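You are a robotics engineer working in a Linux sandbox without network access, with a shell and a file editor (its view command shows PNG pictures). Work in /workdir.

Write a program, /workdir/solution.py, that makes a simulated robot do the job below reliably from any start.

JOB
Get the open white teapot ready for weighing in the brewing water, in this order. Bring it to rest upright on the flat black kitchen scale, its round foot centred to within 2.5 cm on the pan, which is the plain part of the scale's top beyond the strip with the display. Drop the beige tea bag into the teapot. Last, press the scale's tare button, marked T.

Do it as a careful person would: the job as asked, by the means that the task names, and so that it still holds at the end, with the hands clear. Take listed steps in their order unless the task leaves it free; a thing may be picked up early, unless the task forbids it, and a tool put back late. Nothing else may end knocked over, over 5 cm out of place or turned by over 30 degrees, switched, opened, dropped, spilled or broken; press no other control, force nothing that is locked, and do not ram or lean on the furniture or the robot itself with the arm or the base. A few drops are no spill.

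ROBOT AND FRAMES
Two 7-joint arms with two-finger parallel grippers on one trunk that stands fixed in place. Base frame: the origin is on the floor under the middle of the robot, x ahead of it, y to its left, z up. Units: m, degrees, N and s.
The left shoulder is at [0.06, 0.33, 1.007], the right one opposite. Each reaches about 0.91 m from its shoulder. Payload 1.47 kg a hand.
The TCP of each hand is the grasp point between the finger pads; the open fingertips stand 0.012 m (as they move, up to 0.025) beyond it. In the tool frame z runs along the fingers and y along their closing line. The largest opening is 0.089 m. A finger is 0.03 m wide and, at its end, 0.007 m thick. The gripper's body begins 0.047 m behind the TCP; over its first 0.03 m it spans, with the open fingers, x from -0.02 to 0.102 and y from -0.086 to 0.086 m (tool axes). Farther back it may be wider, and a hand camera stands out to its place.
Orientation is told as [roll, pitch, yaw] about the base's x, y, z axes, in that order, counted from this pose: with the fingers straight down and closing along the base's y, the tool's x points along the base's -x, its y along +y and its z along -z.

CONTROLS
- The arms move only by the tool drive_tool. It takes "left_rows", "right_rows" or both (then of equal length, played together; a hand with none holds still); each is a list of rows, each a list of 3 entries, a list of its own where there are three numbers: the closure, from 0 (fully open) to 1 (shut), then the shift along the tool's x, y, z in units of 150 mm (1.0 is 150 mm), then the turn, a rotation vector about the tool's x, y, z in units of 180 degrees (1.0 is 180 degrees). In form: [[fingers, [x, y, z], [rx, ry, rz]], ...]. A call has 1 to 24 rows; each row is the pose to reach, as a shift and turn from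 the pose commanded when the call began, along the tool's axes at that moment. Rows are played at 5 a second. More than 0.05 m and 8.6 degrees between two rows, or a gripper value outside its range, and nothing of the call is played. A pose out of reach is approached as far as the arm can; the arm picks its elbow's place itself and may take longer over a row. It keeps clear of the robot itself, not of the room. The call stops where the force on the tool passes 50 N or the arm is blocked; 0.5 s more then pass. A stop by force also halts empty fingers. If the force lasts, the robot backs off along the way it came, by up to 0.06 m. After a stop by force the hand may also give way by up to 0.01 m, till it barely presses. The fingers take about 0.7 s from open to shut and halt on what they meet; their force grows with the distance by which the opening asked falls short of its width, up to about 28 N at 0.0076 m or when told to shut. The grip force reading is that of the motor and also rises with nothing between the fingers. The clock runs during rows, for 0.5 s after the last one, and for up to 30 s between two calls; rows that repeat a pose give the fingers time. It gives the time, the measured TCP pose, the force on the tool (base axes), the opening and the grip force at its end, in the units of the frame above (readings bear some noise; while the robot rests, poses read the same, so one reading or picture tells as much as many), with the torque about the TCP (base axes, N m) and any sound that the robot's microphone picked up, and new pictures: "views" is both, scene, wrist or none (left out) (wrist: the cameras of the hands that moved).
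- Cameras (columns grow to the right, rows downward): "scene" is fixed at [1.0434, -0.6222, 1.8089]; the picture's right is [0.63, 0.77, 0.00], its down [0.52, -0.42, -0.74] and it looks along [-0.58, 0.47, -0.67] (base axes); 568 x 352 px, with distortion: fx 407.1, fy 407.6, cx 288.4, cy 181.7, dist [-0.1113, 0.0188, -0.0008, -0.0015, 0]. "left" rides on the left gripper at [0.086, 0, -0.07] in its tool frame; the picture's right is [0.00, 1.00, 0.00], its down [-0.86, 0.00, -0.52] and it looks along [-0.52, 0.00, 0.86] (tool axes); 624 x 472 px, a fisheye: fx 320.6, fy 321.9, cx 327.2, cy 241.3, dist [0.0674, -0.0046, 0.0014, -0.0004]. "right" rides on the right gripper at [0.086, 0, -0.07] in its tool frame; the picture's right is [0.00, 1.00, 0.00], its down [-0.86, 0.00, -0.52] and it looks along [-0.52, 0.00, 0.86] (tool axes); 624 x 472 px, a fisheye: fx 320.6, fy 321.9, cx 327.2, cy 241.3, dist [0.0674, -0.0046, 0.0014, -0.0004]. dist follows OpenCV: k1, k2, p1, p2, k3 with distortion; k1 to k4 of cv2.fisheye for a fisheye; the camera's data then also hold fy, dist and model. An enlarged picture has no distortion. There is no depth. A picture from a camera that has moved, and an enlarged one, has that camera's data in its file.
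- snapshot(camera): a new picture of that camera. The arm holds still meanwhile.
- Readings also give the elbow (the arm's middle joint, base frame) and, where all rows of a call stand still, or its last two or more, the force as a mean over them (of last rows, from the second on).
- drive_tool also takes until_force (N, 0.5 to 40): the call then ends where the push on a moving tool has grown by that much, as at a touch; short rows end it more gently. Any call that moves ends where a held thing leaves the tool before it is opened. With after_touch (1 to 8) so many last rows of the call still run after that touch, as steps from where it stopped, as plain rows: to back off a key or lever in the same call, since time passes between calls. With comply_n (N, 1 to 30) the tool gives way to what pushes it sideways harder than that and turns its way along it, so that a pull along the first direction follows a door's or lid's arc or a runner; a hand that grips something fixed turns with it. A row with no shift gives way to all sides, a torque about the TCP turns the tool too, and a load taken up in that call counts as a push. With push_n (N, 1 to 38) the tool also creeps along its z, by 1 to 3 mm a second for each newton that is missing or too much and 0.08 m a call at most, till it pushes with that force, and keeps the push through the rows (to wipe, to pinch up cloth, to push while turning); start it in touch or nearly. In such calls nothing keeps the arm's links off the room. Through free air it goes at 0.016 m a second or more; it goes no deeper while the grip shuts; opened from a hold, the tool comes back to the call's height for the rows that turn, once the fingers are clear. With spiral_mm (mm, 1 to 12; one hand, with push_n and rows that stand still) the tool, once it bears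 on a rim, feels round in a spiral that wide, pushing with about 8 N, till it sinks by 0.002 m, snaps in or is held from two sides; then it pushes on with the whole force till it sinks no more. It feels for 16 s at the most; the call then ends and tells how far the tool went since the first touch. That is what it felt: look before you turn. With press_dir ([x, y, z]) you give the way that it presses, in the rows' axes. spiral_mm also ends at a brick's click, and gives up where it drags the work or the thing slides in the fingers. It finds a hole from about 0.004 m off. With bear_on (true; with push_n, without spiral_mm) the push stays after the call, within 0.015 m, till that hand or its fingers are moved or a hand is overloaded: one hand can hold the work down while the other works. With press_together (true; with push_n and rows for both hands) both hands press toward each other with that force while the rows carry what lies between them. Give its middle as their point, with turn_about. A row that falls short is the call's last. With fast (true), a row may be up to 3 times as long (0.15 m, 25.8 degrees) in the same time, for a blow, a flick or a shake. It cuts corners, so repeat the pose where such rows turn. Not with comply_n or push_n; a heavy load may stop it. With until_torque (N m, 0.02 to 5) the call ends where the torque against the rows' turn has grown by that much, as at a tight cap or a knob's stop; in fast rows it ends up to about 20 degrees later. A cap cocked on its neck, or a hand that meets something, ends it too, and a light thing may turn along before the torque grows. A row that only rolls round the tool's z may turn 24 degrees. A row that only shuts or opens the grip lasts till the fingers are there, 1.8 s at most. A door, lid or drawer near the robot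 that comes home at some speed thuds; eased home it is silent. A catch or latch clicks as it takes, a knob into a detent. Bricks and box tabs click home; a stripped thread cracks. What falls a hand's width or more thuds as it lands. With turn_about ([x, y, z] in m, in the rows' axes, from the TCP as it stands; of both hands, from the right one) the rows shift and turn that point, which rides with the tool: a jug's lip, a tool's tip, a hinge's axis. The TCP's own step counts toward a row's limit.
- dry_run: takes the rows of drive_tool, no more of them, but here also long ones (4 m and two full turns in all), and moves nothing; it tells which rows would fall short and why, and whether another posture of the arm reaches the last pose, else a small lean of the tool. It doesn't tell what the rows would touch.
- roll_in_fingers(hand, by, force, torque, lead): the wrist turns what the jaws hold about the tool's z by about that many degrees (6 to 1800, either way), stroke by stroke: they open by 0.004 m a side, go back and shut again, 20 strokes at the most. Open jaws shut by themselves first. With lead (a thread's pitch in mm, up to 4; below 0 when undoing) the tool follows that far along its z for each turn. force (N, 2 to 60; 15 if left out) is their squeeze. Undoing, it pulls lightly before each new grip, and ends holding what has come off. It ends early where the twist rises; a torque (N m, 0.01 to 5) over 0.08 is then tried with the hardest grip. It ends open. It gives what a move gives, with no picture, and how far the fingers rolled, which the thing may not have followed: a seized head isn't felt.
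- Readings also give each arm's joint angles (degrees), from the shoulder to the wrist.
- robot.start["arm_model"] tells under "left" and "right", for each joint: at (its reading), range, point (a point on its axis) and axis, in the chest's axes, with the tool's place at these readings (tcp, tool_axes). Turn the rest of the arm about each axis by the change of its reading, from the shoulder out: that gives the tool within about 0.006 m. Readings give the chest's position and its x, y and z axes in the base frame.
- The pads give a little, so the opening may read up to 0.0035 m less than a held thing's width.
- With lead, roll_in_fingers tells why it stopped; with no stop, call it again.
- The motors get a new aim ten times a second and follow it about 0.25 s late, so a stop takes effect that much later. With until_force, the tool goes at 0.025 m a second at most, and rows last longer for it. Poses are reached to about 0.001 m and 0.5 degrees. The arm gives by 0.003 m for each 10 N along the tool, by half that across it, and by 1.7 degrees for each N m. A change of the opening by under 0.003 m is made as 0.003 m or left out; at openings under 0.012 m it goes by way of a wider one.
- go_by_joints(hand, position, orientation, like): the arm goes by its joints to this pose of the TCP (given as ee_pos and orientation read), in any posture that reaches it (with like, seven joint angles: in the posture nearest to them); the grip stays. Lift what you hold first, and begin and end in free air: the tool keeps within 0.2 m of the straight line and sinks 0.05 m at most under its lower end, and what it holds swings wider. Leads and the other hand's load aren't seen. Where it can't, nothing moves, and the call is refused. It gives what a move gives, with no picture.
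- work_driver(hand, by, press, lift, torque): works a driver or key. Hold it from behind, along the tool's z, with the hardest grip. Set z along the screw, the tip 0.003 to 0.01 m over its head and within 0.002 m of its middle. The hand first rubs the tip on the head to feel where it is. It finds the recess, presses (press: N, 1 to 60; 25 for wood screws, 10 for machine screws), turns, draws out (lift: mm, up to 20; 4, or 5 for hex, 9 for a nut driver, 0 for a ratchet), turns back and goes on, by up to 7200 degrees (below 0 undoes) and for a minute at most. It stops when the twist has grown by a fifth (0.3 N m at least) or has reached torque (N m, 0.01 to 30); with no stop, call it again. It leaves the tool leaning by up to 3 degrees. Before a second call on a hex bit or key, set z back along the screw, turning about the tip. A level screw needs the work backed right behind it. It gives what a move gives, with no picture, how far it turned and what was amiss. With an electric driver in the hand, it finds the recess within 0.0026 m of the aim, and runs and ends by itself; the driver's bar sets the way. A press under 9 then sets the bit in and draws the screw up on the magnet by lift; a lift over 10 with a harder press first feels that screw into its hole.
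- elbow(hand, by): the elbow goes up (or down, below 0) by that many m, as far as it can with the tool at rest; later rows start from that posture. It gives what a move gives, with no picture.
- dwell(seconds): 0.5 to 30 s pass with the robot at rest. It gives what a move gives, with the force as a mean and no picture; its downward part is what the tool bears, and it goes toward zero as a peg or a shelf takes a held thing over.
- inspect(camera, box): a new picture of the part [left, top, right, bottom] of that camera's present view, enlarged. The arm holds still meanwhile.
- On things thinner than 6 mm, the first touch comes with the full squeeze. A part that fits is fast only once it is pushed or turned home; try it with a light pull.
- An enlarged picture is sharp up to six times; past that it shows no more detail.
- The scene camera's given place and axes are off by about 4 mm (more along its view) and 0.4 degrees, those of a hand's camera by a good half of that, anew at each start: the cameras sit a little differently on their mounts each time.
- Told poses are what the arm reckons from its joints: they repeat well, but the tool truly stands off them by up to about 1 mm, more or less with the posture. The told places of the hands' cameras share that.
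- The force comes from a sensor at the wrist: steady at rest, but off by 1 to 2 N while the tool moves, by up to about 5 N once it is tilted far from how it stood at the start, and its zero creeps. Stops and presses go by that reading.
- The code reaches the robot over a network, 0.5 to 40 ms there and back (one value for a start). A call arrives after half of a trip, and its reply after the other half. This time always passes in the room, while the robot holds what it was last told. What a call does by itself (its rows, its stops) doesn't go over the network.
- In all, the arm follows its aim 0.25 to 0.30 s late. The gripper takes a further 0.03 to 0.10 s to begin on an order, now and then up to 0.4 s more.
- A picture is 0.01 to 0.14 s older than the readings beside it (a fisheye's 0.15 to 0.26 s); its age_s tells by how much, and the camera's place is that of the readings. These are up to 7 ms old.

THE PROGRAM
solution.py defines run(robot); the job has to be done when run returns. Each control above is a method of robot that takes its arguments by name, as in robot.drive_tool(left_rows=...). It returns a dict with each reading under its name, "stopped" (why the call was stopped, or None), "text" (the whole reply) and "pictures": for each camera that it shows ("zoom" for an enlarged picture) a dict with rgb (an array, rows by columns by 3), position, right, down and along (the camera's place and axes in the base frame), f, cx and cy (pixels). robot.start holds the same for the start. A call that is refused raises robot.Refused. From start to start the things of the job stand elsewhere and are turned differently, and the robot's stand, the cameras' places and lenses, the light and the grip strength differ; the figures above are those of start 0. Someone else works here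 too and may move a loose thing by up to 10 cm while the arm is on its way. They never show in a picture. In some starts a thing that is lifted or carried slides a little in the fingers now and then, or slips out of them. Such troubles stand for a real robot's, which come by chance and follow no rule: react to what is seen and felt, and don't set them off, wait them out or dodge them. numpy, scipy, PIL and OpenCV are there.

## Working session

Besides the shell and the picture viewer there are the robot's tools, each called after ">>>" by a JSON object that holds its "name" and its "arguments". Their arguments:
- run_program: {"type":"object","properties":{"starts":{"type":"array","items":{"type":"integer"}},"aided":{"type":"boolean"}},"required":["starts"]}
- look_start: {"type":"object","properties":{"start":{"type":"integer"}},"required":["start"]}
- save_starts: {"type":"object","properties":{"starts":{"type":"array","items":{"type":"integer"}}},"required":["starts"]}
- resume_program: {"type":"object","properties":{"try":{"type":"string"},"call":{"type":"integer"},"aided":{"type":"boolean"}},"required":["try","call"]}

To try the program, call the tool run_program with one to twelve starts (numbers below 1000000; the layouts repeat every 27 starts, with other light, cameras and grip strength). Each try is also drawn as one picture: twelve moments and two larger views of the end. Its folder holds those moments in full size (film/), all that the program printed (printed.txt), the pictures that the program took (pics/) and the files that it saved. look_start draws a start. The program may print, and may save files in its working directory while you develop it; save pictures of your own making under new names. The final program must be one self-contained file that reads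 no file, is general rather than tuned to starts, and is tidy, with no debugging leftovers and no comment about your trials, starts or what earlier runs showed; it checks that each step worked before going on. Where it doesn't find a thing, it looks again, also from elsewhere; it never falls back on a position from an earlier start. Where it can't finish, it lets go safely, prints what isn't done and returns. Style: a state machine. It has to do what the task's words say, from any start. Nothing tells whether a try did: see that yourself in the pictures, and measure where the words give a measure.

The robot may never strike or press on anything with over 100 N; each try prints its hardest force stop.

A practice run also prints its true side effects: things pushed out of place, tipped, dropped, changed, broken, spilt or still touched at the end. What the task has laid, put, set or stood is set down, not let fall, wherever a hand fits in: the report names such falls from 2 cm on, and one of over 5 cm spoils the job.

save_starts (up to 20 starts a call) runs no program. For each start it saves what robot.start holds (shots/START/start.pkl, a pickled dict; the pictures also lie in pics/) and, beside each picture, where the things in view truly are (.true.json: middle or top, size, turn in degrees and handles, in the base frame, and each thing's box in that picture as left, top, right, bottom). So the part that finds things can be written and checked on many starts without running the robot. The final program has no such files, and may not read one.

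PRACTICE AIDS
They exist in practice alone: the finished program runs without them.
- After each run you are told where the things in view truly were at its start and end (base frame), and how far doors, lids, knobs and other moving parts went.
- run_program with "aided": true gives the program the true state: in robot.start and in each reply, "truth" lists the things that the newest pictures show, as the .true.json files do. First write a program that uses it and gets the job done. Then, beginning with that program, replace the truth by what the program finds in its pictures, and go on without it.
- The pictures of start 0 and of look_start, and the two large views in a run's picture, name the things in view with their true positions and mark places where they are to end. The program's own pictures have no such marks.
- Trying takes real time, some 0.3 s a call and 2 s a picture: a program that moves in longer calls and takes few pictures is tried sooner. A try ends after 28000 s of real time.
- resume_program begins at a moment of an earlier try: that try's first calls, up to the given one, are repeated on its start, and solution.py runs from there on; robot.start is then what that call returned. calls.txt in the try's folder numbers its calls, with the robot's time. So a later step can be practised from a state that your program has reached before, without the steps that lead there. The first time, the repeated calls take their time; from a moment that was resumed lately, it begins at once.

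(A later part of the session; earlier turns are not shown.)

```bash
cd /workdir && ls && wc -l src/* && cat src/a_head.py src/b_view.py
```

```text
__pycache__
build.sh
dev
mont.py
pics
runs
shots
solution.py
src
start0
summ.py
   96 src/a_head.py
  156 src/b_view.py
  112 src/c_pot.py
  140 src/d_scale.py
  116 src/f_arm.py
  500 src/g_job.py
 1120 total
"""Teapot onto the kitchen scale, tea bag into the teapot, then tare.

A state machine (Job) drives two arms (Arm) by what the wrist cameras show (View).
Things are found by matching their known shapes to a picture; all lengths are in m.
"""
import itertools
from collections import Counter
from dataclasses import dataclass

import cv2
import numpy as np
from scipy.ndimage import map_coordinates
from scipy.optimize import least_squares
from scipy.spatial.transform import Rotation

# Teapot: a ball with a round mouth. Heights count from its foot.
BALL_RADIUS, BALL_HEIGHT = 0.0705, 0.062
MOUTH_RADIUS, MOUTH_HEIGHT = 0.0386, 0.1153
# Handle and spout, as (radius, height), are alike enough to be treated as one pair of limbs.
LIMB = np.array([[0.082, 0.095], [0.095, 0.094], [0.106, 0.088], [0.112, 0.078]])
LIMB_HULL = np.array([[0.06, 0.02], [0.095, 0.035], [0.115, 0.06], [0.125, 0.115], [0.06, 0.1]])
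POT_WEIGHT = 6.2

# Scale: places on its top, from the pan's middle, away from the display and to the left.
SCALE_SIZE, SCALE_MIDDLE, SCALE_HEIGHT = (0.2185, 0.168), (-0.018, 0.0), 0.018
DISPLAY_SIZE, DISPLAY_MIDDLE = (0.026, 0.062), (-0.103, 0.0)
BUTTON = (-0.104, -0.0555, 0.003)

BAG_SIZE, BAG_HEIGHT = (0.052, 0.041), 0.008

FULL_OPENING = 0.0888
UP = np.array([0.0, 0.0, 1.0])


# ---------------------------------------------------------------- geometry

def unit(v):
    return v / np.linalg.norm(v, axis=-1, keepdims=True)


def wrap(angle, period=360.0):
    return (angle + period / 2) % period - period / 2


def heading(azimuth):
    a = np.radians(azimuth)
    return np.stack([np.cos(a), np.sin(a), 0 * a], -1)


def bearing(v):
    return float(np.degrees(np.arctan2(v[1], v[0])))


def apart(a, b):
    """Level distance between two points."""
    return float(np.hypot(a[0] - b[0], a[1] - b[1]))


def turn(axis, angle):
    return Rotation.from_euler(axis, angle, degrees=True).as_matrix()


def aim(azimuth, tilt):
    """Tool axes with the fingers leaning from straight down toward an azimuth, the camera on top."""
    return turn("z", azimuth) @ turn("y", -tilt) @ np.diag([1.0, -1.0, -1.0])


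def finger_length(opening):
    """How far the fingertips stand beyond the TCP."""
    return float(np.interp(opening, [0.0, 0.03, 0.06, FULL_OPENING], [0.025, 0.024, 0.020, 0.012]))


def strokes(start, end, count):
    """A line cut into short strokes, as (count, 2, 3)."""
    points = np.linspace(start, end, count + 1)
    return np.stack([points[:-1], points[1:]], 1)


def circle(centre, axis, radius, count):
    """Strokes anticlockwise round an axis; centre and axis may be arrays of them."""
    u = unit(np.cross(axis, [0.0, 1.0, 0.001]))
    v = np.cross(axis, u)
    a = (np.arange(count)[:, None] + [-0.1, 0.1])[..., None] * 2 * np.pi / count
    centre, u, v, radius = (np.asarray(q)[..., None, None, :] for q in (centre, u, v, radius))
    return centre + radius * (np.cos(a) * u + np.sin(a) * v)


def rectangle(size, middle, corner, count):
    """Strokes anticlockwise round a level rectangle, without its corners, as (4, count, 2, 3)."""
    sides = []
    for k in range(4):
        out, along = heading(90.0 * k), heading(90.0 * k + 90)
        mid = np.array([*middle, 0.0]) + out * size[k % 2] / 2
        half = along * (size[1 - k % 2] / 2 - corner)
        sides.append(strokes(mid - half, mid + half, count))
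    return np.array(sides)


# ---------------------------------------------------------------- pictures

@dataclass
class Fit:
    values: np.ndarray
    seen: np.ndarray
    matched: np.ndarray

    def share(self, part=slice(None), visible=0.25):
        """The share of the visible strokes that lie on an edge; hidden ones count beyond a limit."""
        seen = self.seen[part]
        return self.matched[part].sum() / max(seen.sum(), visible * len(seen))


class View:
    """One picture of a wrist camera, in log colour."""

    def __init__(self, picture, shift=0.0):
        self.eye = np.array(picture["position"], float) + shift
        self.axes = np.array([picture[k] for k in ("right", "down", "along")], float)
        self.focal = np.array([picture["f"], picture.get("fy", picture["f"])])
        self.centre = np.array([picture["cx"], picture["cy"]])
        self.lens = picture["dist"] if picture.get("model") == "fisheye" else None
        rgb = cv2.GaussianBlur(np.asarray(picture["rgb"], np.float32), (0, 0), 0.7)
        self.red, self.green, self.blue = np.moveaxis(np.log(rgb + 10), -1, 0)
        rows, columns = np.indices(self.red.shape)
        self.hidden = np.hypot(columns - self.centre[0], rows - self.centre[1]) > 1.1 * self.focal[0]
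        if self.lens is None:
            self.hidden[:] = False

    def pixels(self, points):
        q = (points - self.eye) @ self.axes.T
        radius = np.hypot(q[..., 0], q[..., 1]) + 1e-9
        angle = np.arctan2(radius, q[..., 2])
        if self.lens is None:
            spread = np.tan(np.minimum(angle, 1.5))
        else:
            angle = np.minimum(angle, 1.5)
            spread = angle * np.polyval([*self.lens[::-1], 1.0], angle ** 2)
        return q[..., :2] * (spread / radius)[..., None] * self.focal + self.centre

    def outline_of(self, points):
        """The pixels within the hull of some points."""
        mask = np.zeros(self.hidden.shape, np.uint8)
        cv2.fillConvexPoly(mask, cv2.convexHull(self.pixels(points).reshape(-1, 2).astype(np.int32)), 1)
        return mask > 0

    def masked(self, image, also=False):
        return np.where(self.hidden | also, np.nan, image).astype(np.float32)

    @staticmethod
    def read(image, pixels):
        return map_coordinates(image, [pixels[..., 1], pixels[..., 0]], order=1, cval=np.nan)

    def sample(self, image, points):
        return self.read(image, self.pixels(points))

    def across(self, model):
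        """Pixel middles of strokes, and the directions from their left side to their right."""
        ends = self.pixels(model)
        along = unit(ends[..., 1, :] - ends[..., 0, :] + 1e-9)
        return ends.mean(-2), np.stack([-along[..., 1], along[..., 0]], -1)

    def fit(self, image, model, start, slack, reaches, contrast):
        """Moves a model's strokes, bright on their left, onto the edges of an image.

        model maps values to strokes; slack is how far each value may be off its start;
        reaches are the widths of the search in pixels, round by round.
        """
        start, slack = np.array(start, float), np.array(slack, float)
        values = start
        for reach in reaches:
            middle, normal = self.across(model(values))
            steps = np.arange(-reach - 1.5, reach + 1.6, 0.25)
            profile = self.read(image, middle[:, None] + steps[:, None] * normal[:, None])
            seen = np.isfinite(profile).all(1)
            profile = np.exp(np.nan_to_num(profile))
            drop, steps = (profile[:, :-12] - profile[:, 12:]) / profile.mean(1, keepdims=True), steps[6:-6]
            best = np.argmax(drop * (1 - 0.5 * (steps / reach) ** 2), 1)
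            strong = seen & (drop[np.arange(len(best)), best] > contrast)
            edge = middle + steps[best, None] * normal

            def misses(v):
                return ((self.pixels(model(v)).mean(-2) - edge) * normal).sum(-1)

            values = least_squares(lambda v: np.r_[misses(v)[strong], (v - start) / slack], values,
                                   x_scale=slack, loss="soft_l1", f_scale=max(0.5, reach / 8), max_nfev=15).x
        return Fit(values, seen, strong & (np.abs(misses(values)) < 0.6 * reaches[-1]))


class Plan:
    """A picture laid out on a level plane, for matching flat shapes at any turn."""

    def __init__(self, view, image, centre, half, cell):
        steps = np.arange(-half, half + cell / 2, cell)
        x, y = np.meshgrid(steps, steps, indexing="ij")
        self.points = np.stack([x, y, 0 * x], -1) + centre
        values = view.sample(image, self.points)
        self.seen = np.isfinite(values).astype(np.float32)
        self.values = np.nan_to_num(values).astype(np.float32)
        self.cell = cell

    def box(self, yaw, size, middle=(0.0, 0.0), grow=0.0, extent=0.0):
        """A kernel that covers a turned rectangle."""
        count = int(extent / self.cell)
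        steps = np.arange(-count, count + 1) * self.cell
        x, y = np.meshgrid(steps, steps, indexing="ij")
        local = np.stack([x, y], -1) @ turn("z", yaw)[:2, :2] - middle
        inside = (np.array(size) / 2 + grow - np.abs(local)).min(-1)
        return np.clip(inside / self.cell + 0.5, 0, 1).astype(np.float32)

    def mean(self, kernel, visible=0.4):
        """The mean under a kernel at every place; NaN where too little of it is in view."""
        total, weight = (cv2.filter2D(q, -1, kernel, borderType=cv2.BORDER_CONSTANT)
                         for q in (self.values, self.seen))
        return np.where(weight > visible * kernel.sum(), total / np.maximum(weight, 1e-3), np.nan)

    def peaks(self, score, yaws, floor):
        """Up to three places and turns, well apart, that score above a floor; the best first."""
        scores = np.nan_to_num([score(yaw) for yaw in yaws], nan=floor)
        for _ in range(3):
            k, i, j = np.unravel_index(np.argmax(scores), scores.shape)
            if scores[k, i, j] > floor:
                DEBUG['peak'] = scores[k, i, j]
                yield self.points[i, j], float(yaws[k])
            scores[:, np.linalg.norm(self.points - self.points[i, j], axis=-1) < 0.03] = floor


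def gripper_pixels(view, tcp, axes, opening):
    """The part of a wrist picture that the hand itself covers."""
    tip, pad = finger_length(opening), opening / 2
    mask = np.zeros(view.hidden.shape, bool)
    for side in (1, -1):
        finger = [(pad - 0.003, tip + 0.003), (pad + 0.010, tip + 0.003), (pad - 0.003, tip - 0.05), (pad + 0.02, tip - 0.045)]
        link = [(pad - 0.003, tip - 0.04), (pad + 0.024, tip - 0.04), (0.0, -0.05), (0.08, -0.045), (0.09, -0.07)]
        for part in (finger, link):
            corners = np.array([(x, side * y, z) for y, z in part for x in (-0.017, 0.019)])
            mask |= view.outline_of(tcp + corners @ axes.T)
    mask[int(view.pixels(tcp + axes @ [0.02, 0.0, -0.038])[1]):] = True
    return mask


def camera_error(view, tcp, axes, opening):
    """How far a camera sits off its told place, in tool axes, as its open fingers show it."""
    pad, tip = opening / 2 + 0.0007, finger_length(opening)
    finger = np.concatenate([strokes((-0.015, pad, tip - 0.032), (-0.015, pad, tip - 0.003), 12),
                             strokes((-0.012, pad, tip), (0.012, pad, tip), 10),
                             strokes((0.015, pad + 0.006, tip - 0.002), (0.015, pad + 0.006, tip - 0.015), 10)])
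    fingers = np.concatenate([finger, finger[:, ::-1] * [1, -1, 1]])
    image = view.masked(view.red)
    fits = [view.fit(image, lambda v: tcp + (fingers - v) @ axes.T, start, [0.004] * 3, (10, 6, 3, 2), 0.12)
            for start in ([0, 0, 0], [0, 0.003, 0], [0, -0.003, 0], [0.003, 0, 0], [-0.003, 0, 0])]
    best = max(fits, key=Fit.share)
    return best.values if best.share() > 0.7 and np.linalg.norm(best.values) < 0.012 else None
```

```bash
cd /workdir && cat src/c_pot.py src/d_scale.py
```

```text
# ---------------------------------------------------------------- the teapot

@dataclass
class Pot:
    foot: np.ndarray
    axis: np.ndarray
    yaw: float = 0.0

    def at(self, height):
        return self.foot + height * self.axis

    @property
    def tilt(self):
        return float(np.degrees(np.arccos(min(self.axis[2], 1.0))))

    @property
    def lean(self):
        """The turn that takes an upright pot to this one."""
        return Rotation.align_vectors([self.axis], [UP])[0].as_matrix()

    def limb(self, shape, azimuth):
        """Points of a limb that stands out toward an azimuth, or toward each of several."""
        flat = heading(np.asarray(azimuth, float))[..., None, :] * shape[:, :1]
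        return self.foot + (flat + shape[:, 1:] * UP) @ self.lean.T

    def distance(self, points):
        """How near a set of points comes to the pot."""
        limbs = self.limb(np.vstack([LIMB, LIMB_HULL[1:4]]), [self.yaw, self.yaw + 180]).reshape(-1, 3)
        return min(np.linalg.norm(points - self.at(BALL_HEIGHT), axis=1).min() - BALL_RADIUS,
                   np.linalg.norm(points[:, None] - limbs, axis=2).min() - 0.01)

    def pixels(self, view):
        """The part of a picture that the pot may cover."""
        mask = view.outline_of(ball_outline(view.eye, self.at(BALL_HEIGHT), BALL_RADIUS + 0.004, 32))
        margin = 0.012 * np.concatenate([np.eye(3), -np.eye(3)])[:, None]
        for azimuth in (self.yaw, self.yaw + 180):
            mask |= view.outline_of(self.limb(LIMB_HULL, azimuth) + margin)
        return mask


def ball_outline(eye, centre, radius, count):
    """The outline of a ball as seen from an eye, with the ball on the strokes' left."""
    distance = np.linalg.norm(eye - centre, axis=-1, keepdims=True)
    toward, sine = (eye - centre) / distance, np.minimum(radius / distance, 0.95)
    return circle(centre + toward * radius * sine, toward, radius * np.sqrt(1 - sine ** 2), count)


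def pot_strokes(eye, centre, axis, count):
    """First the body's outline, then the mouth's, both with the white china on the left."""
    mouth = circle(centre + (MOUTH_HEIGHT - BALL_HEIGHT) * axis, axis, [MOUTH_RADIUS], count)
    return np.concatenate([ball_outline(eye, centre, BALL_RADIUS, count), mouth[..., ::-1, :]], -3)


def fit_pot(view, centre, visible=0.25):
    """The pot whose body is near a centre, or None; visible is the least share of it that must show."""
    image, count = view.masked(view.blue), 48
    reach = max(4.0, 0.010 * view.focal[0] / np.linalg.norm(centre - view.eye))
    body = view.fit(image, lambda v: ball_outline(view.eye, v, BALL_RADIUS, count), centre,
                    [0.01] * 3, (reach, reach / 2), 0.06).values

    def axis(v):
        return unit(np.stack([v[..., 0], v[..., 1], 1 + 0 * v[..., 0]], -1))

    leans = np.stack(np.meshgrid(*[np.linspace(-0.6, 0.6, 25)] * 2), -1).reshape(-1, 2)
    mouths = circle(body + (MOUTH_HEIGHT - BALL_HEIGHT) * axis(leans), axis(leans), [MOUTH_RADIUS], 32)
    scores = edge_score(view, image, mouths[..., ::-1, :], reach / 4) - 0.05 * np.linalg.norm(leans, axis=1)
    fit = view.fit(image, lambda v: pot_strokes(view.eye, v[:3], axis(v[3:]), count),
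                   np.r_[body, leans[np.argmax(scores)]], [0.01] * 3 + [0.1] * 2,
                   (reach / 2, reach / 3, max(2.0, reach / 5)), 0.06)
    up = axis(fit.values[3:])
    pot = Pot(fit.values[:3] - BALL_HEIGHT * up, up)
    DEBUG['pot'] = (fit.share(slice(count), visible), fit.share(slice(count, None), visible), pot)
    return pot if min(fit.share(part, visible) for part in (slice(count), slice(count, None))) > 0.55 else None


def edge_score(view, image, model, width):
    """The mean step from bright to dark across sets of strokes."""
    middle, normal = view.across(model)
    step = view.read(image, middle - width * normal) - view.read(image, middle + width * normal)
    seen = np.isfinite(step).sum(-1)
    return np.nansum(np.clip(step, -0.2, 0.35), -1) / np.maximum(seen, 0.6 * step.shape[-1])


def pot_yaw(view, image, pot):
    """The line through handle and spout: where both lie on the whitest pixels."""
    azimuths = np.arange(0.0, 360.0, 2.0)
    points, aside = pot.limb(LIMB, azimuths), 0.02 * heading(azimuths + 90)[:, None]
    middle, left, right = (view.sample(image, points + k * aside) for k in (0, 1, -1))
    ridge = np.nan_to_num(np.clip(middle - np.fmax(left, right), -0.3, 0.3)).sum(1).reshape(2, -1).sum(0)
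    return wrap(float(azimuths[np.argmax(sum(np.roll(ridge, k) for k in range(-2, 3)))]), 180.0)


def find_pot(view, around, half):
    """The teapot with its foot within half of a point, or None."""
    image = view.masked(view.blue)
    cell = 0.006 if half > 0.05 else 0.003
    steps = np.arange(-half, half + cell / 2, cell)
    centres = np.stack(np.meshgrid(steps, steps, [BALL_HEIGHT]), -1).reshape(-1, 3) + around
    centres = centres[np.linalg.norm(centres - view.eye, axis=1) > 1.1 * BALL_RADIUS]
    width = 0.005 * view.focal[0] / np.linalg.norm(centres - view.eye, axis=1)[:, None, None]
    model = pot_strokes(view.eye, centres, np.broadcast_to(UP, centres.shape), 20)
    scores = edge_score(view, image, model[:, :20], width) + 0.5 * edge_score(view, image, model[:, 20:], width)
    for _ in range(3):
        centre = centres[np.argmax(scores)]
        pot = fit_pot(view, centre)
        if pot and abs(pot.foot[2] - around[2]) < 0.05:
            pot.yaw = pot_yaw(view, image, pot)
            return pot
        scores[np.linalg.norm(centres - centre, axis=1) < 0.02] = -9
    return None


# ---------------------------------------------------------------- the scale

@dataclass
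class Scale:
    pan: np.ndarray
    yaw: float

    def at(self, local):
        return self.pan + np.asarray(local, float) @ turn("z", self.yaw).T

    def clearance(self, point):
        """Level distance of a point from the scale's outline; below 0 over the scale."""
        local = np.abs(((point - self.pan) @ turn("z", self.yaw))[:2] - SCALE_MIDDLE) - np.array(SCALE_SIZE) / 2
        return float(np.linalg.norm(np.maximum(local, 0)) + min(local.max(), 0))

    @property
    def worktop(self):
        return self.pan[2] - SCALE_HEIGHT


SCALE_OUTLINE = rectangle(SCALE_SIZE, SCALE_MIDDLE, 0.02, 14).reshape(-1, 2, 3)[:, ::-1]
DISPLAY_OUTLINE = rectangle(DISPLAY_SIZE, DISPLAY_MIDDLE, 0.003, 5).reshape(-1, 2, 3)


def find_scale(view, around, half, pot=None, height_slack=0.001):
    """The scale with its pan within half of a point, or None: a dark plate with a bright display."""
    image = view.masked(view.green, pot.pixels(view) if pot else False)
    plan = Plan(view, image, around, half + 0.17, 0.004)
    near = np.abs(plan.points - around).max(-1) <= half

    def score(yaw):
        plate = [plan.box(yaw, SCALE_SIZE, SCALE_MIDDLE, grow, 0.18) for grow in (-0.025, -0.004, 0.004, 0.016)]
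        display = [plan.box(yaw, DISPLAY_SIZE, DISPLAY_MIDDLE, grow, 0.18) for grow in (-0.001, 0.003, 0.009)]
        dark = plan.mean((plate[1] - plate[0]) * (1 - display[1]), 0.25)
        outline = plan.mean(plate[3] - plate[2], 0.25) - dark
        lit = plan.mean(display[0], 0.15) - np.maximum(plan.mean(display[2] - display[1], 0.15), dark)
        return np.where(near, outline + lit + np.minimum(outline, lit), np.nan)

    model = np.concatenate([SCALE_OUTLINE, DISPLAY_OUTLINE])
    for pan, yaw in plan.peaks(score, np.arange(-180, 180, 6), 1.3):
        reach = max(5.0, 0.012 * view.focal[0] / np.linalg.norm(pan - view.eye))
        fit = view.fit(image, lambda v: Scale(v[:3], v[3]).at(model), np.r_[pan, yaw],
                       [0.01, 0.01, height_slack, 5.0], (reach, reach / 2, max(2.5, reach / 4)), 0.2)
        DEBUG['scale'] = (DEBUG['peak'], fit.share(visible=0.35), Scale(fit.values[:3], float(fit.values[3])))
        if fit.share(visible=0.35) > 0.7:
            return Scale(fit.values[:3], float(fit.values[3]))
    return None


def shows_weight(view, scale, pot):
    """Whether the display bears digits at its ends, which "0 g" leaves blank; None if they are hidden."""
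    image = view.masked(view.green, pot.pixels(view))
    x, y = np.meshgrid(np.linspace(-0.007, 0.007, 15), np.linspace(0.016, 0.026, 15))
    ends = [view.sample(image, scale.at(np.stack([x + DISPLAY_MIDDLE[0], side * y, 0 * x], -1))) for side in (1, -1)]
    ink = [np.nanpercentile(end, 90) - np.nanpercentile(end, 10) for end in ends if np.isfinite(end).mean() > 0.7]
    DEBUG['ink'] = ink
    return max(ink) > 0.4 if ink else None


def wood_colour(view, scale):
    """The log colour of the worktop round the scale."""
    ring = scale.at(rectangle(np.add(SCALE_SIZE, 0.06), SCALE_MIDDLE, 0.0, 30) - SCALE_HEIGHT * UP)
    colours = np.stack([view.sample(view.masked(c), ring).ravel() for c in (view.red, view.green, view.blue)], 1)
    colours = colours[np.isfinite(colours).all(1)]
    warmth = colours[:, 0] - colours[:, 2]
    return np.median(colours[warmth > np.percentile(warmth, 25)], 0)


# ---------------------------------------------------------------- the tea bag

@dataclass
class Bag:
    middle: np.ndarray
    yaw: float


BAG_OUTLINE = rectangle(BAG_SIZE, (0.0, 0.0), 0.005, 10).reshape(-1, 2, 3)


def beige(view, wood):
    """How like the bag each pixel is, about 0 to 1: less orange than the worktop, yet not white, green or black."""
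    red = cv2.GaussianBlur(view.red - view.green, (0, 0), 0.8) - (wood[0] - wood[1])
    blue = cv2.GaussianBlur(view.blue - view.green, (0, 0), 0.8) - (wood[2] - wood[1])
    light = view.green - wood[1]
    likeness = np.clip((0.15 * np.maximum(light, -0.4) - red) / 0.15, 0, 1.2)
    for gate in ((red + 0.26) / 0.05, (0.05 - 0.85 * red - blue) / 0.04, (light + 1.3) / 0.3):
        likeness = likeness * np.clip(gate, 0, 1)
    return likeness


def find_bag(view, wood, around, half, pot=None):
    """The tea bag lying flat within half of a point on its top, or None."""
    likeness = view.masked(beige(view, wood), pot.pixels(view) if pot else False)
    plan = Plan(view, likeness, around, half + 0.04, 0.003 if half > 0.1 else 0.002)
    length, width = BAG_SIZE
    sides = [((0.007, width), (k * (length / 2 + 0.009), 0)) for k in (1, -1)]
    sides += [((length, 0.007), (0, k * (width / 2 + 0.009))) for k in (1, -1)]

    def score(yaw):
        beside = np.array([plan.mean(plan.box(yaw, size, middle, 0, 0.05), 0.3) for size, middle in sides])
        inner = plan.mean(plan.box(yaw, BAG_SIZE, (0, 0), -0.002, 0.05), 0.6)
        return inner - 0.6 * np.fmax.reduce(beside) - 0.1 * np.nan_to_num(beside, nan=0.3).sum(0)

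    def outline(v):
        """The top's edge on the far sides and the bottom's on the near ones."""
        edges = BAG_OUTLINE @ turn("z", v[2]).T + np.r_[v[:2], around[2]]
        outward = np.cross(edges[:, 1] - edges[:, 0], UP)
        near = ((view.eye - edges[:, 0]) * outward).sum(-1) > 0
        return edges - np.where(near, 0.8, 0.15)[:, None, None] * BAG_HEIGHT * UP

    for middle, yaw in plan.peaks(score, np.arange(-90, 90, 10), 0.3):
        reach = max(4.0, 0.006 * view.focal[0] / np.linalg.norm(middle - view.eye))
        fits = [view.fit(np.log(likeness + 0.6), outline, np.r_[middle[:2], yaw + quarter], [0.005, 0.005, 10.0],
                         (reach, reach, max(2.2, reach * 0.4)), 0.16) for quarter in (0, 90)]
        fit = max(fits, key=Fit.share)
        DEBUG['bag'] = (DEBUG['peak'], fit.share(visible=0.7), Bag(np.r_[fit.values[:2], around[2]], wrap(float(fit.values[2]), 180.0)))
        if fit.share(visible=0.7) > 0.8:
            return Bag(np.r_[fit.values[:2], around[2]], wrap(float(fit.values[2]), 180.0))
    return None


def bag_between(view, wood, tcp, axes, opening):
    """Whether the bag spans the gap between the fingers anywhere along them."""
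    y, x = np.meshgrid(np.linspace(-0.3, 0.3, 9) * opening, np.linspace(-0.04, 0.02, 31))
    gap = tcp + np.stack([x, y, finger_length(opening) - 0.004 + 0 * x], -1) @ axes.T
    rows = np.nan_to_num(view.sample(beige(view, wood), gap)).mean(1)
    likeness = np.convolve(rows, np.ones(8) / 8, "valid").max()
    DEBUG['held'] = likeness
    return likeness > 0.45


def bag_inside(view, pot):
    """Whether a yellowish patch shows through the pot's mouth."""
    mouth = view.outline_of(circle(pot.at(MOUTH_HEIGHT), pot.axis, [MOUTH_RADIUS - 0.003], 24)) & ~view.hidden
    yellow = cv2.GaussianBlur(view.green - view.blue, (0, 0), 2.0)
    patch = (yellow[mouth] > np.percentile(yellow[mouth], 55) + 0.06).mean()
    DEBUG['inside'] = patch
    return patch > 0.04
```

```bash
cd /workdir && cat src/f_arm.py; cat build.sh; cat dev/trace.py; cat dev/vis.py
```

```text
# ---------------------------------------------------------------- the arms

class Trouble(Exception):
    """A move ended otherwise than planned."""


class Stuck(Exception):
    """The job can't go on."""


def hand_points(tcp, axes, opening):
    """Points on the fingers and the gripper's body, to judge the room round a pose."""
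    tip, pad = finger_length(opening), opening / 2
    fingers = [(x, side * (pad + out), tip - back) for x in (-0.015, 0.015) for side in (1, -1)
               for out, back in ((0.007, 0.0), (0.009, 0.02), (0.016, 0.04), (0.028, 0.06))]
    body = itertools.product((-0.025, 0.02), (-0.07, -0.035, 0, 0.035, 0.07), (-0.047, -0.08, -0.12))
    camera = itertools.product((0.06, 0.102), (-0.03, 0, 0.03), (-0.047, -0.08))
    return tcp + np.array([*fingers, *body, *camera]) @ axes.T


def by_fingertips(point, axes, opening):
    """The TCP that puts the lower corners of the leaning fingertips at a point."""
    return point - axes @ [-0.015, 0.0, finger_length(opening)]


class Arm:
    """One arm with its gripper and wrist camera."""

    REST_AXES = np.diag([-1.0, 1.0, -1.0])

    def __init__(self, robot, name):
        self.robot, self.name = robot, name
        self.side = 1 if name == "left" else -1
        self.shoulder = np.array(robot.start["chest position"]) + [0.06, 0.33 * self.side, 0.0]
        self.opening = FULL_OPENING
        self.camera_shift = None
        self.reply = robot.start
        self.sync()

    def reading(self, what):
        return self.reply[f"{self.name}_{what}"]

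    @property
    def width(self):
        return self.reading("gripper_width")

    @property
    def lift(self):
        """The upward force on the tool."""
        return self.reading("contact_force")[2]

    def sync(self):
        self.tcp = np.array(self.reading("ee_pos"), float)
        self.axes = turn("xyz", self.reading("orientation")) @ self.REST_AXES

    def toward(self, point):
        return bearing(point - self.shoulder)

    def move(self, tcp=None, axes=None, opening=None, step=0.04, swing=7.0, hold=0, until_force=None):
        """Goes straight to a pose, step m and swing degrees a row. True if a touch ended it early."""
        tcp = self.tcp if tcp is None else np.array(tcp, float)
        axes = self.axes if axes is None else axes
        self.opening = self.opening if opening is None else opening
        limit = {} if until_force is None else {"until_force": until_force}
        while True:
            shift = (tcp - self.tcp) @ self.axes
            twist = Rotation.from_matrix(self.axes.T @ axes).as_rotvec()
            needed = max(1, int(np.ceil(max(np.linalg.norm(shift) / step, np.degrees(np.linalg.norm(twist)) / swing))))
            count = min(needed, 24 - hold)
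            shares = [k / needed for k in range(1, count + 1)] + [1.0] * (hold if count == needed else 0)
            closure = float(np.clip(1 - self.opening / FULL_OPENING, 0, 1))
            rows = [[closure, (k * shift / 0.15).tolist(), (k * twist / np.pi).tolist()] for k in shares]
            self.reply = self.robot.drive_tool(**{f"{self.name}_rows": rows}, views="none", **limit)
            self.tcp = self.tcp + self.axes @ shift * shares[-1]
            self.axes = self.axes @ Rotation.from_rotvec(twist * shares[-1]).as_matrix()
            stop = self.reply["stopped"]
            if stop or "out of reach" in self.reply["text"]:
                self.sync()
                if stop and until_force and "as much as was asked" in self.reply["text"]:
                    return True
                if stop or np.linalg.norm(self.tcp - tcp) > 0.005:
                    raise Trouble(f"the {self.name} arm stopped short: {stop or 'out of reach'}")
                return False
            if count == needed:
                return False

    def back_off(self, distance, **how):
        self.move(self.tcp - distance * self.axes[:, 2], **how)

    def rise(self, height):
        if self.tcp[2] < height:
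            self.move([self.tcp[0], self.tcp[1], height])

    def unfold(self, tcp, axes):
        """Goes to a pose by the joints, into a posture with room to roll the wrist either way."""
        angles = Rotation.from_matrix(axes @ self.REST_AXES).as_euler("xyz", degrees=True)
        posture = [-12.0 * self.side, -20.0, 0.0, 110.0, 0.0, 55.0, -5.0 * self.side]
        self.reply = self.robot.go_by_joints(hand=self.name, position=[float(v) for v in tcp],
                                             orientation=angles.tolist(), like=posture)
        self.sync()

    def rest(self, seconds=0.6):
        self.reply = self.robot.dwell(seconds=seconds)
        self.sync()

    def look(self):
        """A picture taken at rest, with the hand masked out."""
        self.rest()
        picture = self.robot.snapshot(camera=self.name)["pictures"][self.name]
        if self.camera_shift is None and self.width > FULL_OPENING - 0.002:
            self.camera_shift = camera_error(View(picture), self.tcp, self.axes, self.width)
        view = View(picture, 0.0 if self.camera_shift is None else self.axes @ self.camera_shift)
        view.hidden |= gripper_pixels(view, self.tcp, self.axes, self.width)
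        return view
#!/bin/bash
# build.sh dev [extra] | final
cd /workdir
if [ "$1" = final ]; then cat src/[a-g]_*.py | grep -v "^ *DEBUG\[" > solution.py
else (cat src/[a-g]_*.py; echo "DEBUG = {}"; cat dev/trace.py $2) > solution.py; fi
python -m py_compile solution.py && wc -l solution.py

# ---- development trace
import pickle, builtins, io, traceback
class Log:
    def __init__(s,robot):
        s._r=robot; s.start=robot.start; s.Refused=robot.Refused; s._n=0; s._log={}; s.t=0
    def __getattr__(s,name):
        f=getattr(s._r,name)
        def g(**kw):
            s._n+=1
            o=f(**kw); s.t=o.get('t',s.t)
            s._log[s._n]=dict(call=name,**{k:v for k,v in o.items() if k!='pictures'})
            if o.get('stopped') and 'as much as' not in o['text']: print('!! stop',s._n,o['text'].split('\n')[-1])
            if o.get('heard'): print('heard',s._n,o['heard'])
            return o
        return g
_run=run
def _fmt(r):
    if isinstance(r,Pot): return f"pot {np.round(r.foot,4)} tilt {r.tilt:.1f} yaw {r.yaw:.0f}"
    if isinstance(r,Scale): return f"scale {np.round(r.pan,4)} yaw {r.yaw:.1f}"
    if isinstance(r,Bag): return f"bag {np.round(r.middle,4)} yaw {r.yaw:.1f}"
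    if isinstance(r,np.ndarray): return str(np.round(r,4))
    return str(r)
def run(robot):
    L=Log(robot); buf=io.StringIO(); keep=[]; seq=[]
    def note(*a): buf.write(f"[{L._n} {L.t}] "+' '.join(str(x) for x in a)+'\n')
    def p2(*a,**k): note(*a); keep.append(' '.join(str(x) for x in a)[:200])
    G=globals(); G['print']=p2
    def wrapf(name,key=None):
        f=G[name]
        def g(*a,**k):
            DEBUG.pop(key,None); r=f(*a,**k); d=DEBUG.get(key)
            note('   ',name,_fmt(r),'' if d is None else np.round(d[:2] if isinstance(d,tuple) else d,2)); return r
        G[name]=g
    for n,k in (('find_pot','pot'),('find_scale','scale'),('find_bag','bag'),('shows_weight','ink'),('bag_between','held'),('bag_inside','inside'),('camera_error',None)): wrapf(n,k)
    def wrapm(name,state):
        f=getattr(Job,name)
        def g(self,*a,**k):
            if state: note('STATE',name); seq.append(name)
            r=f(self,*a,**k)
            if not state: note('   ',name,_fmt(self.pot),'lift %.1f w %.4f'%(self.arm.lift-self.empty_lift,self.arm.width),np.round(DEBUG.get('pot',(0,0))[:2],2))
            return r
        g.__name__=name; setattr(Job,name,g)
    for n in 'survey reach_for_pot grip_pot carry_pot check_pot seek_bag reach_for_bag grip_bag drop_bag lost_bag press_tare recover'.split(): wrapm(n,True)
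    for n in ('held_pot','set_pot_down'): wrapm(n,False)
    if 'HOOK' in G: G['HOOK'](L)
    try: _run(L)
    except Exception: p2(traceback.format_exc()[-190:]); buf.write(traceback.format_exc())
    finally:
        pickle.dump(L._log,open('log.pkl','wb')); open('full.txt','w').write(buf.getvalue()); builtins.print(' '.join(seq)); builtins.print('\n'.join(keep[:10]))
import sys,time,glob; sys.path.insert(0,'/workdir/dev')
from data import *
from PIL import Image
DEBUG={}
for _f in sorted(glob.glob('/workdir/src/[a-e]_*.py')): exec(compile(open(_f).read(),_f,'exec'))
CAL={}
def getview(it,cal=True):
    P=pic(it['path']); o=it['o']; h=it['cam']; p=np.array(o[h+'_ee_pos']); R=ori(*o[h+'_orientation']); w=o[h+'_gripper_width']
    k=(it['run'],h)
    if k not in CAL:
        f=sorted(glob.glob(f"/workdir/runs/{it['run']}/pics/0*_{h}.json"))[1][:-5]
        i0=next(i for i in items('runs/'+it['run']) if i['path']==f); o0=i0['o']
        CAL[k]=camera_error(View(pic(f)),np.array(o0[h+'_ee_pos']),ori(*o0[h+'_orientation']),o0[h+'_gripper_width'])
    v=View(P,R@CAL[k] if cal else 0.0); v.hidden|=gripper_pixels(v,p,R,w); v.rgb=P['rgb']; v.R=R; v.p=p; v.w=w
    return v
def draw(v,models,z=2):
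    im=cv2.resize(v.rgb,None,fx=z,fy=z,interpolation=cv2.INTER_CUBIC)
    for m in models:
        for u in (v.pixels(m).mean(-2).reshape(-1,2)+0.5)*z-0.5: cv2.circle(im,(int(round(u[0])),int(round(u[1]))),1,(255,0,0),-1)
    return im
def sheet(ims,cols,path='/tmp/m.png'):
    ims=list(ims)+[ims[0]*0]*(-len(ims)%cols)
    Image.fromarray(np.vstack([np.hstack(ims[i:i+cols]) for i in range(0,len(ims),cols)])).save(path)
```

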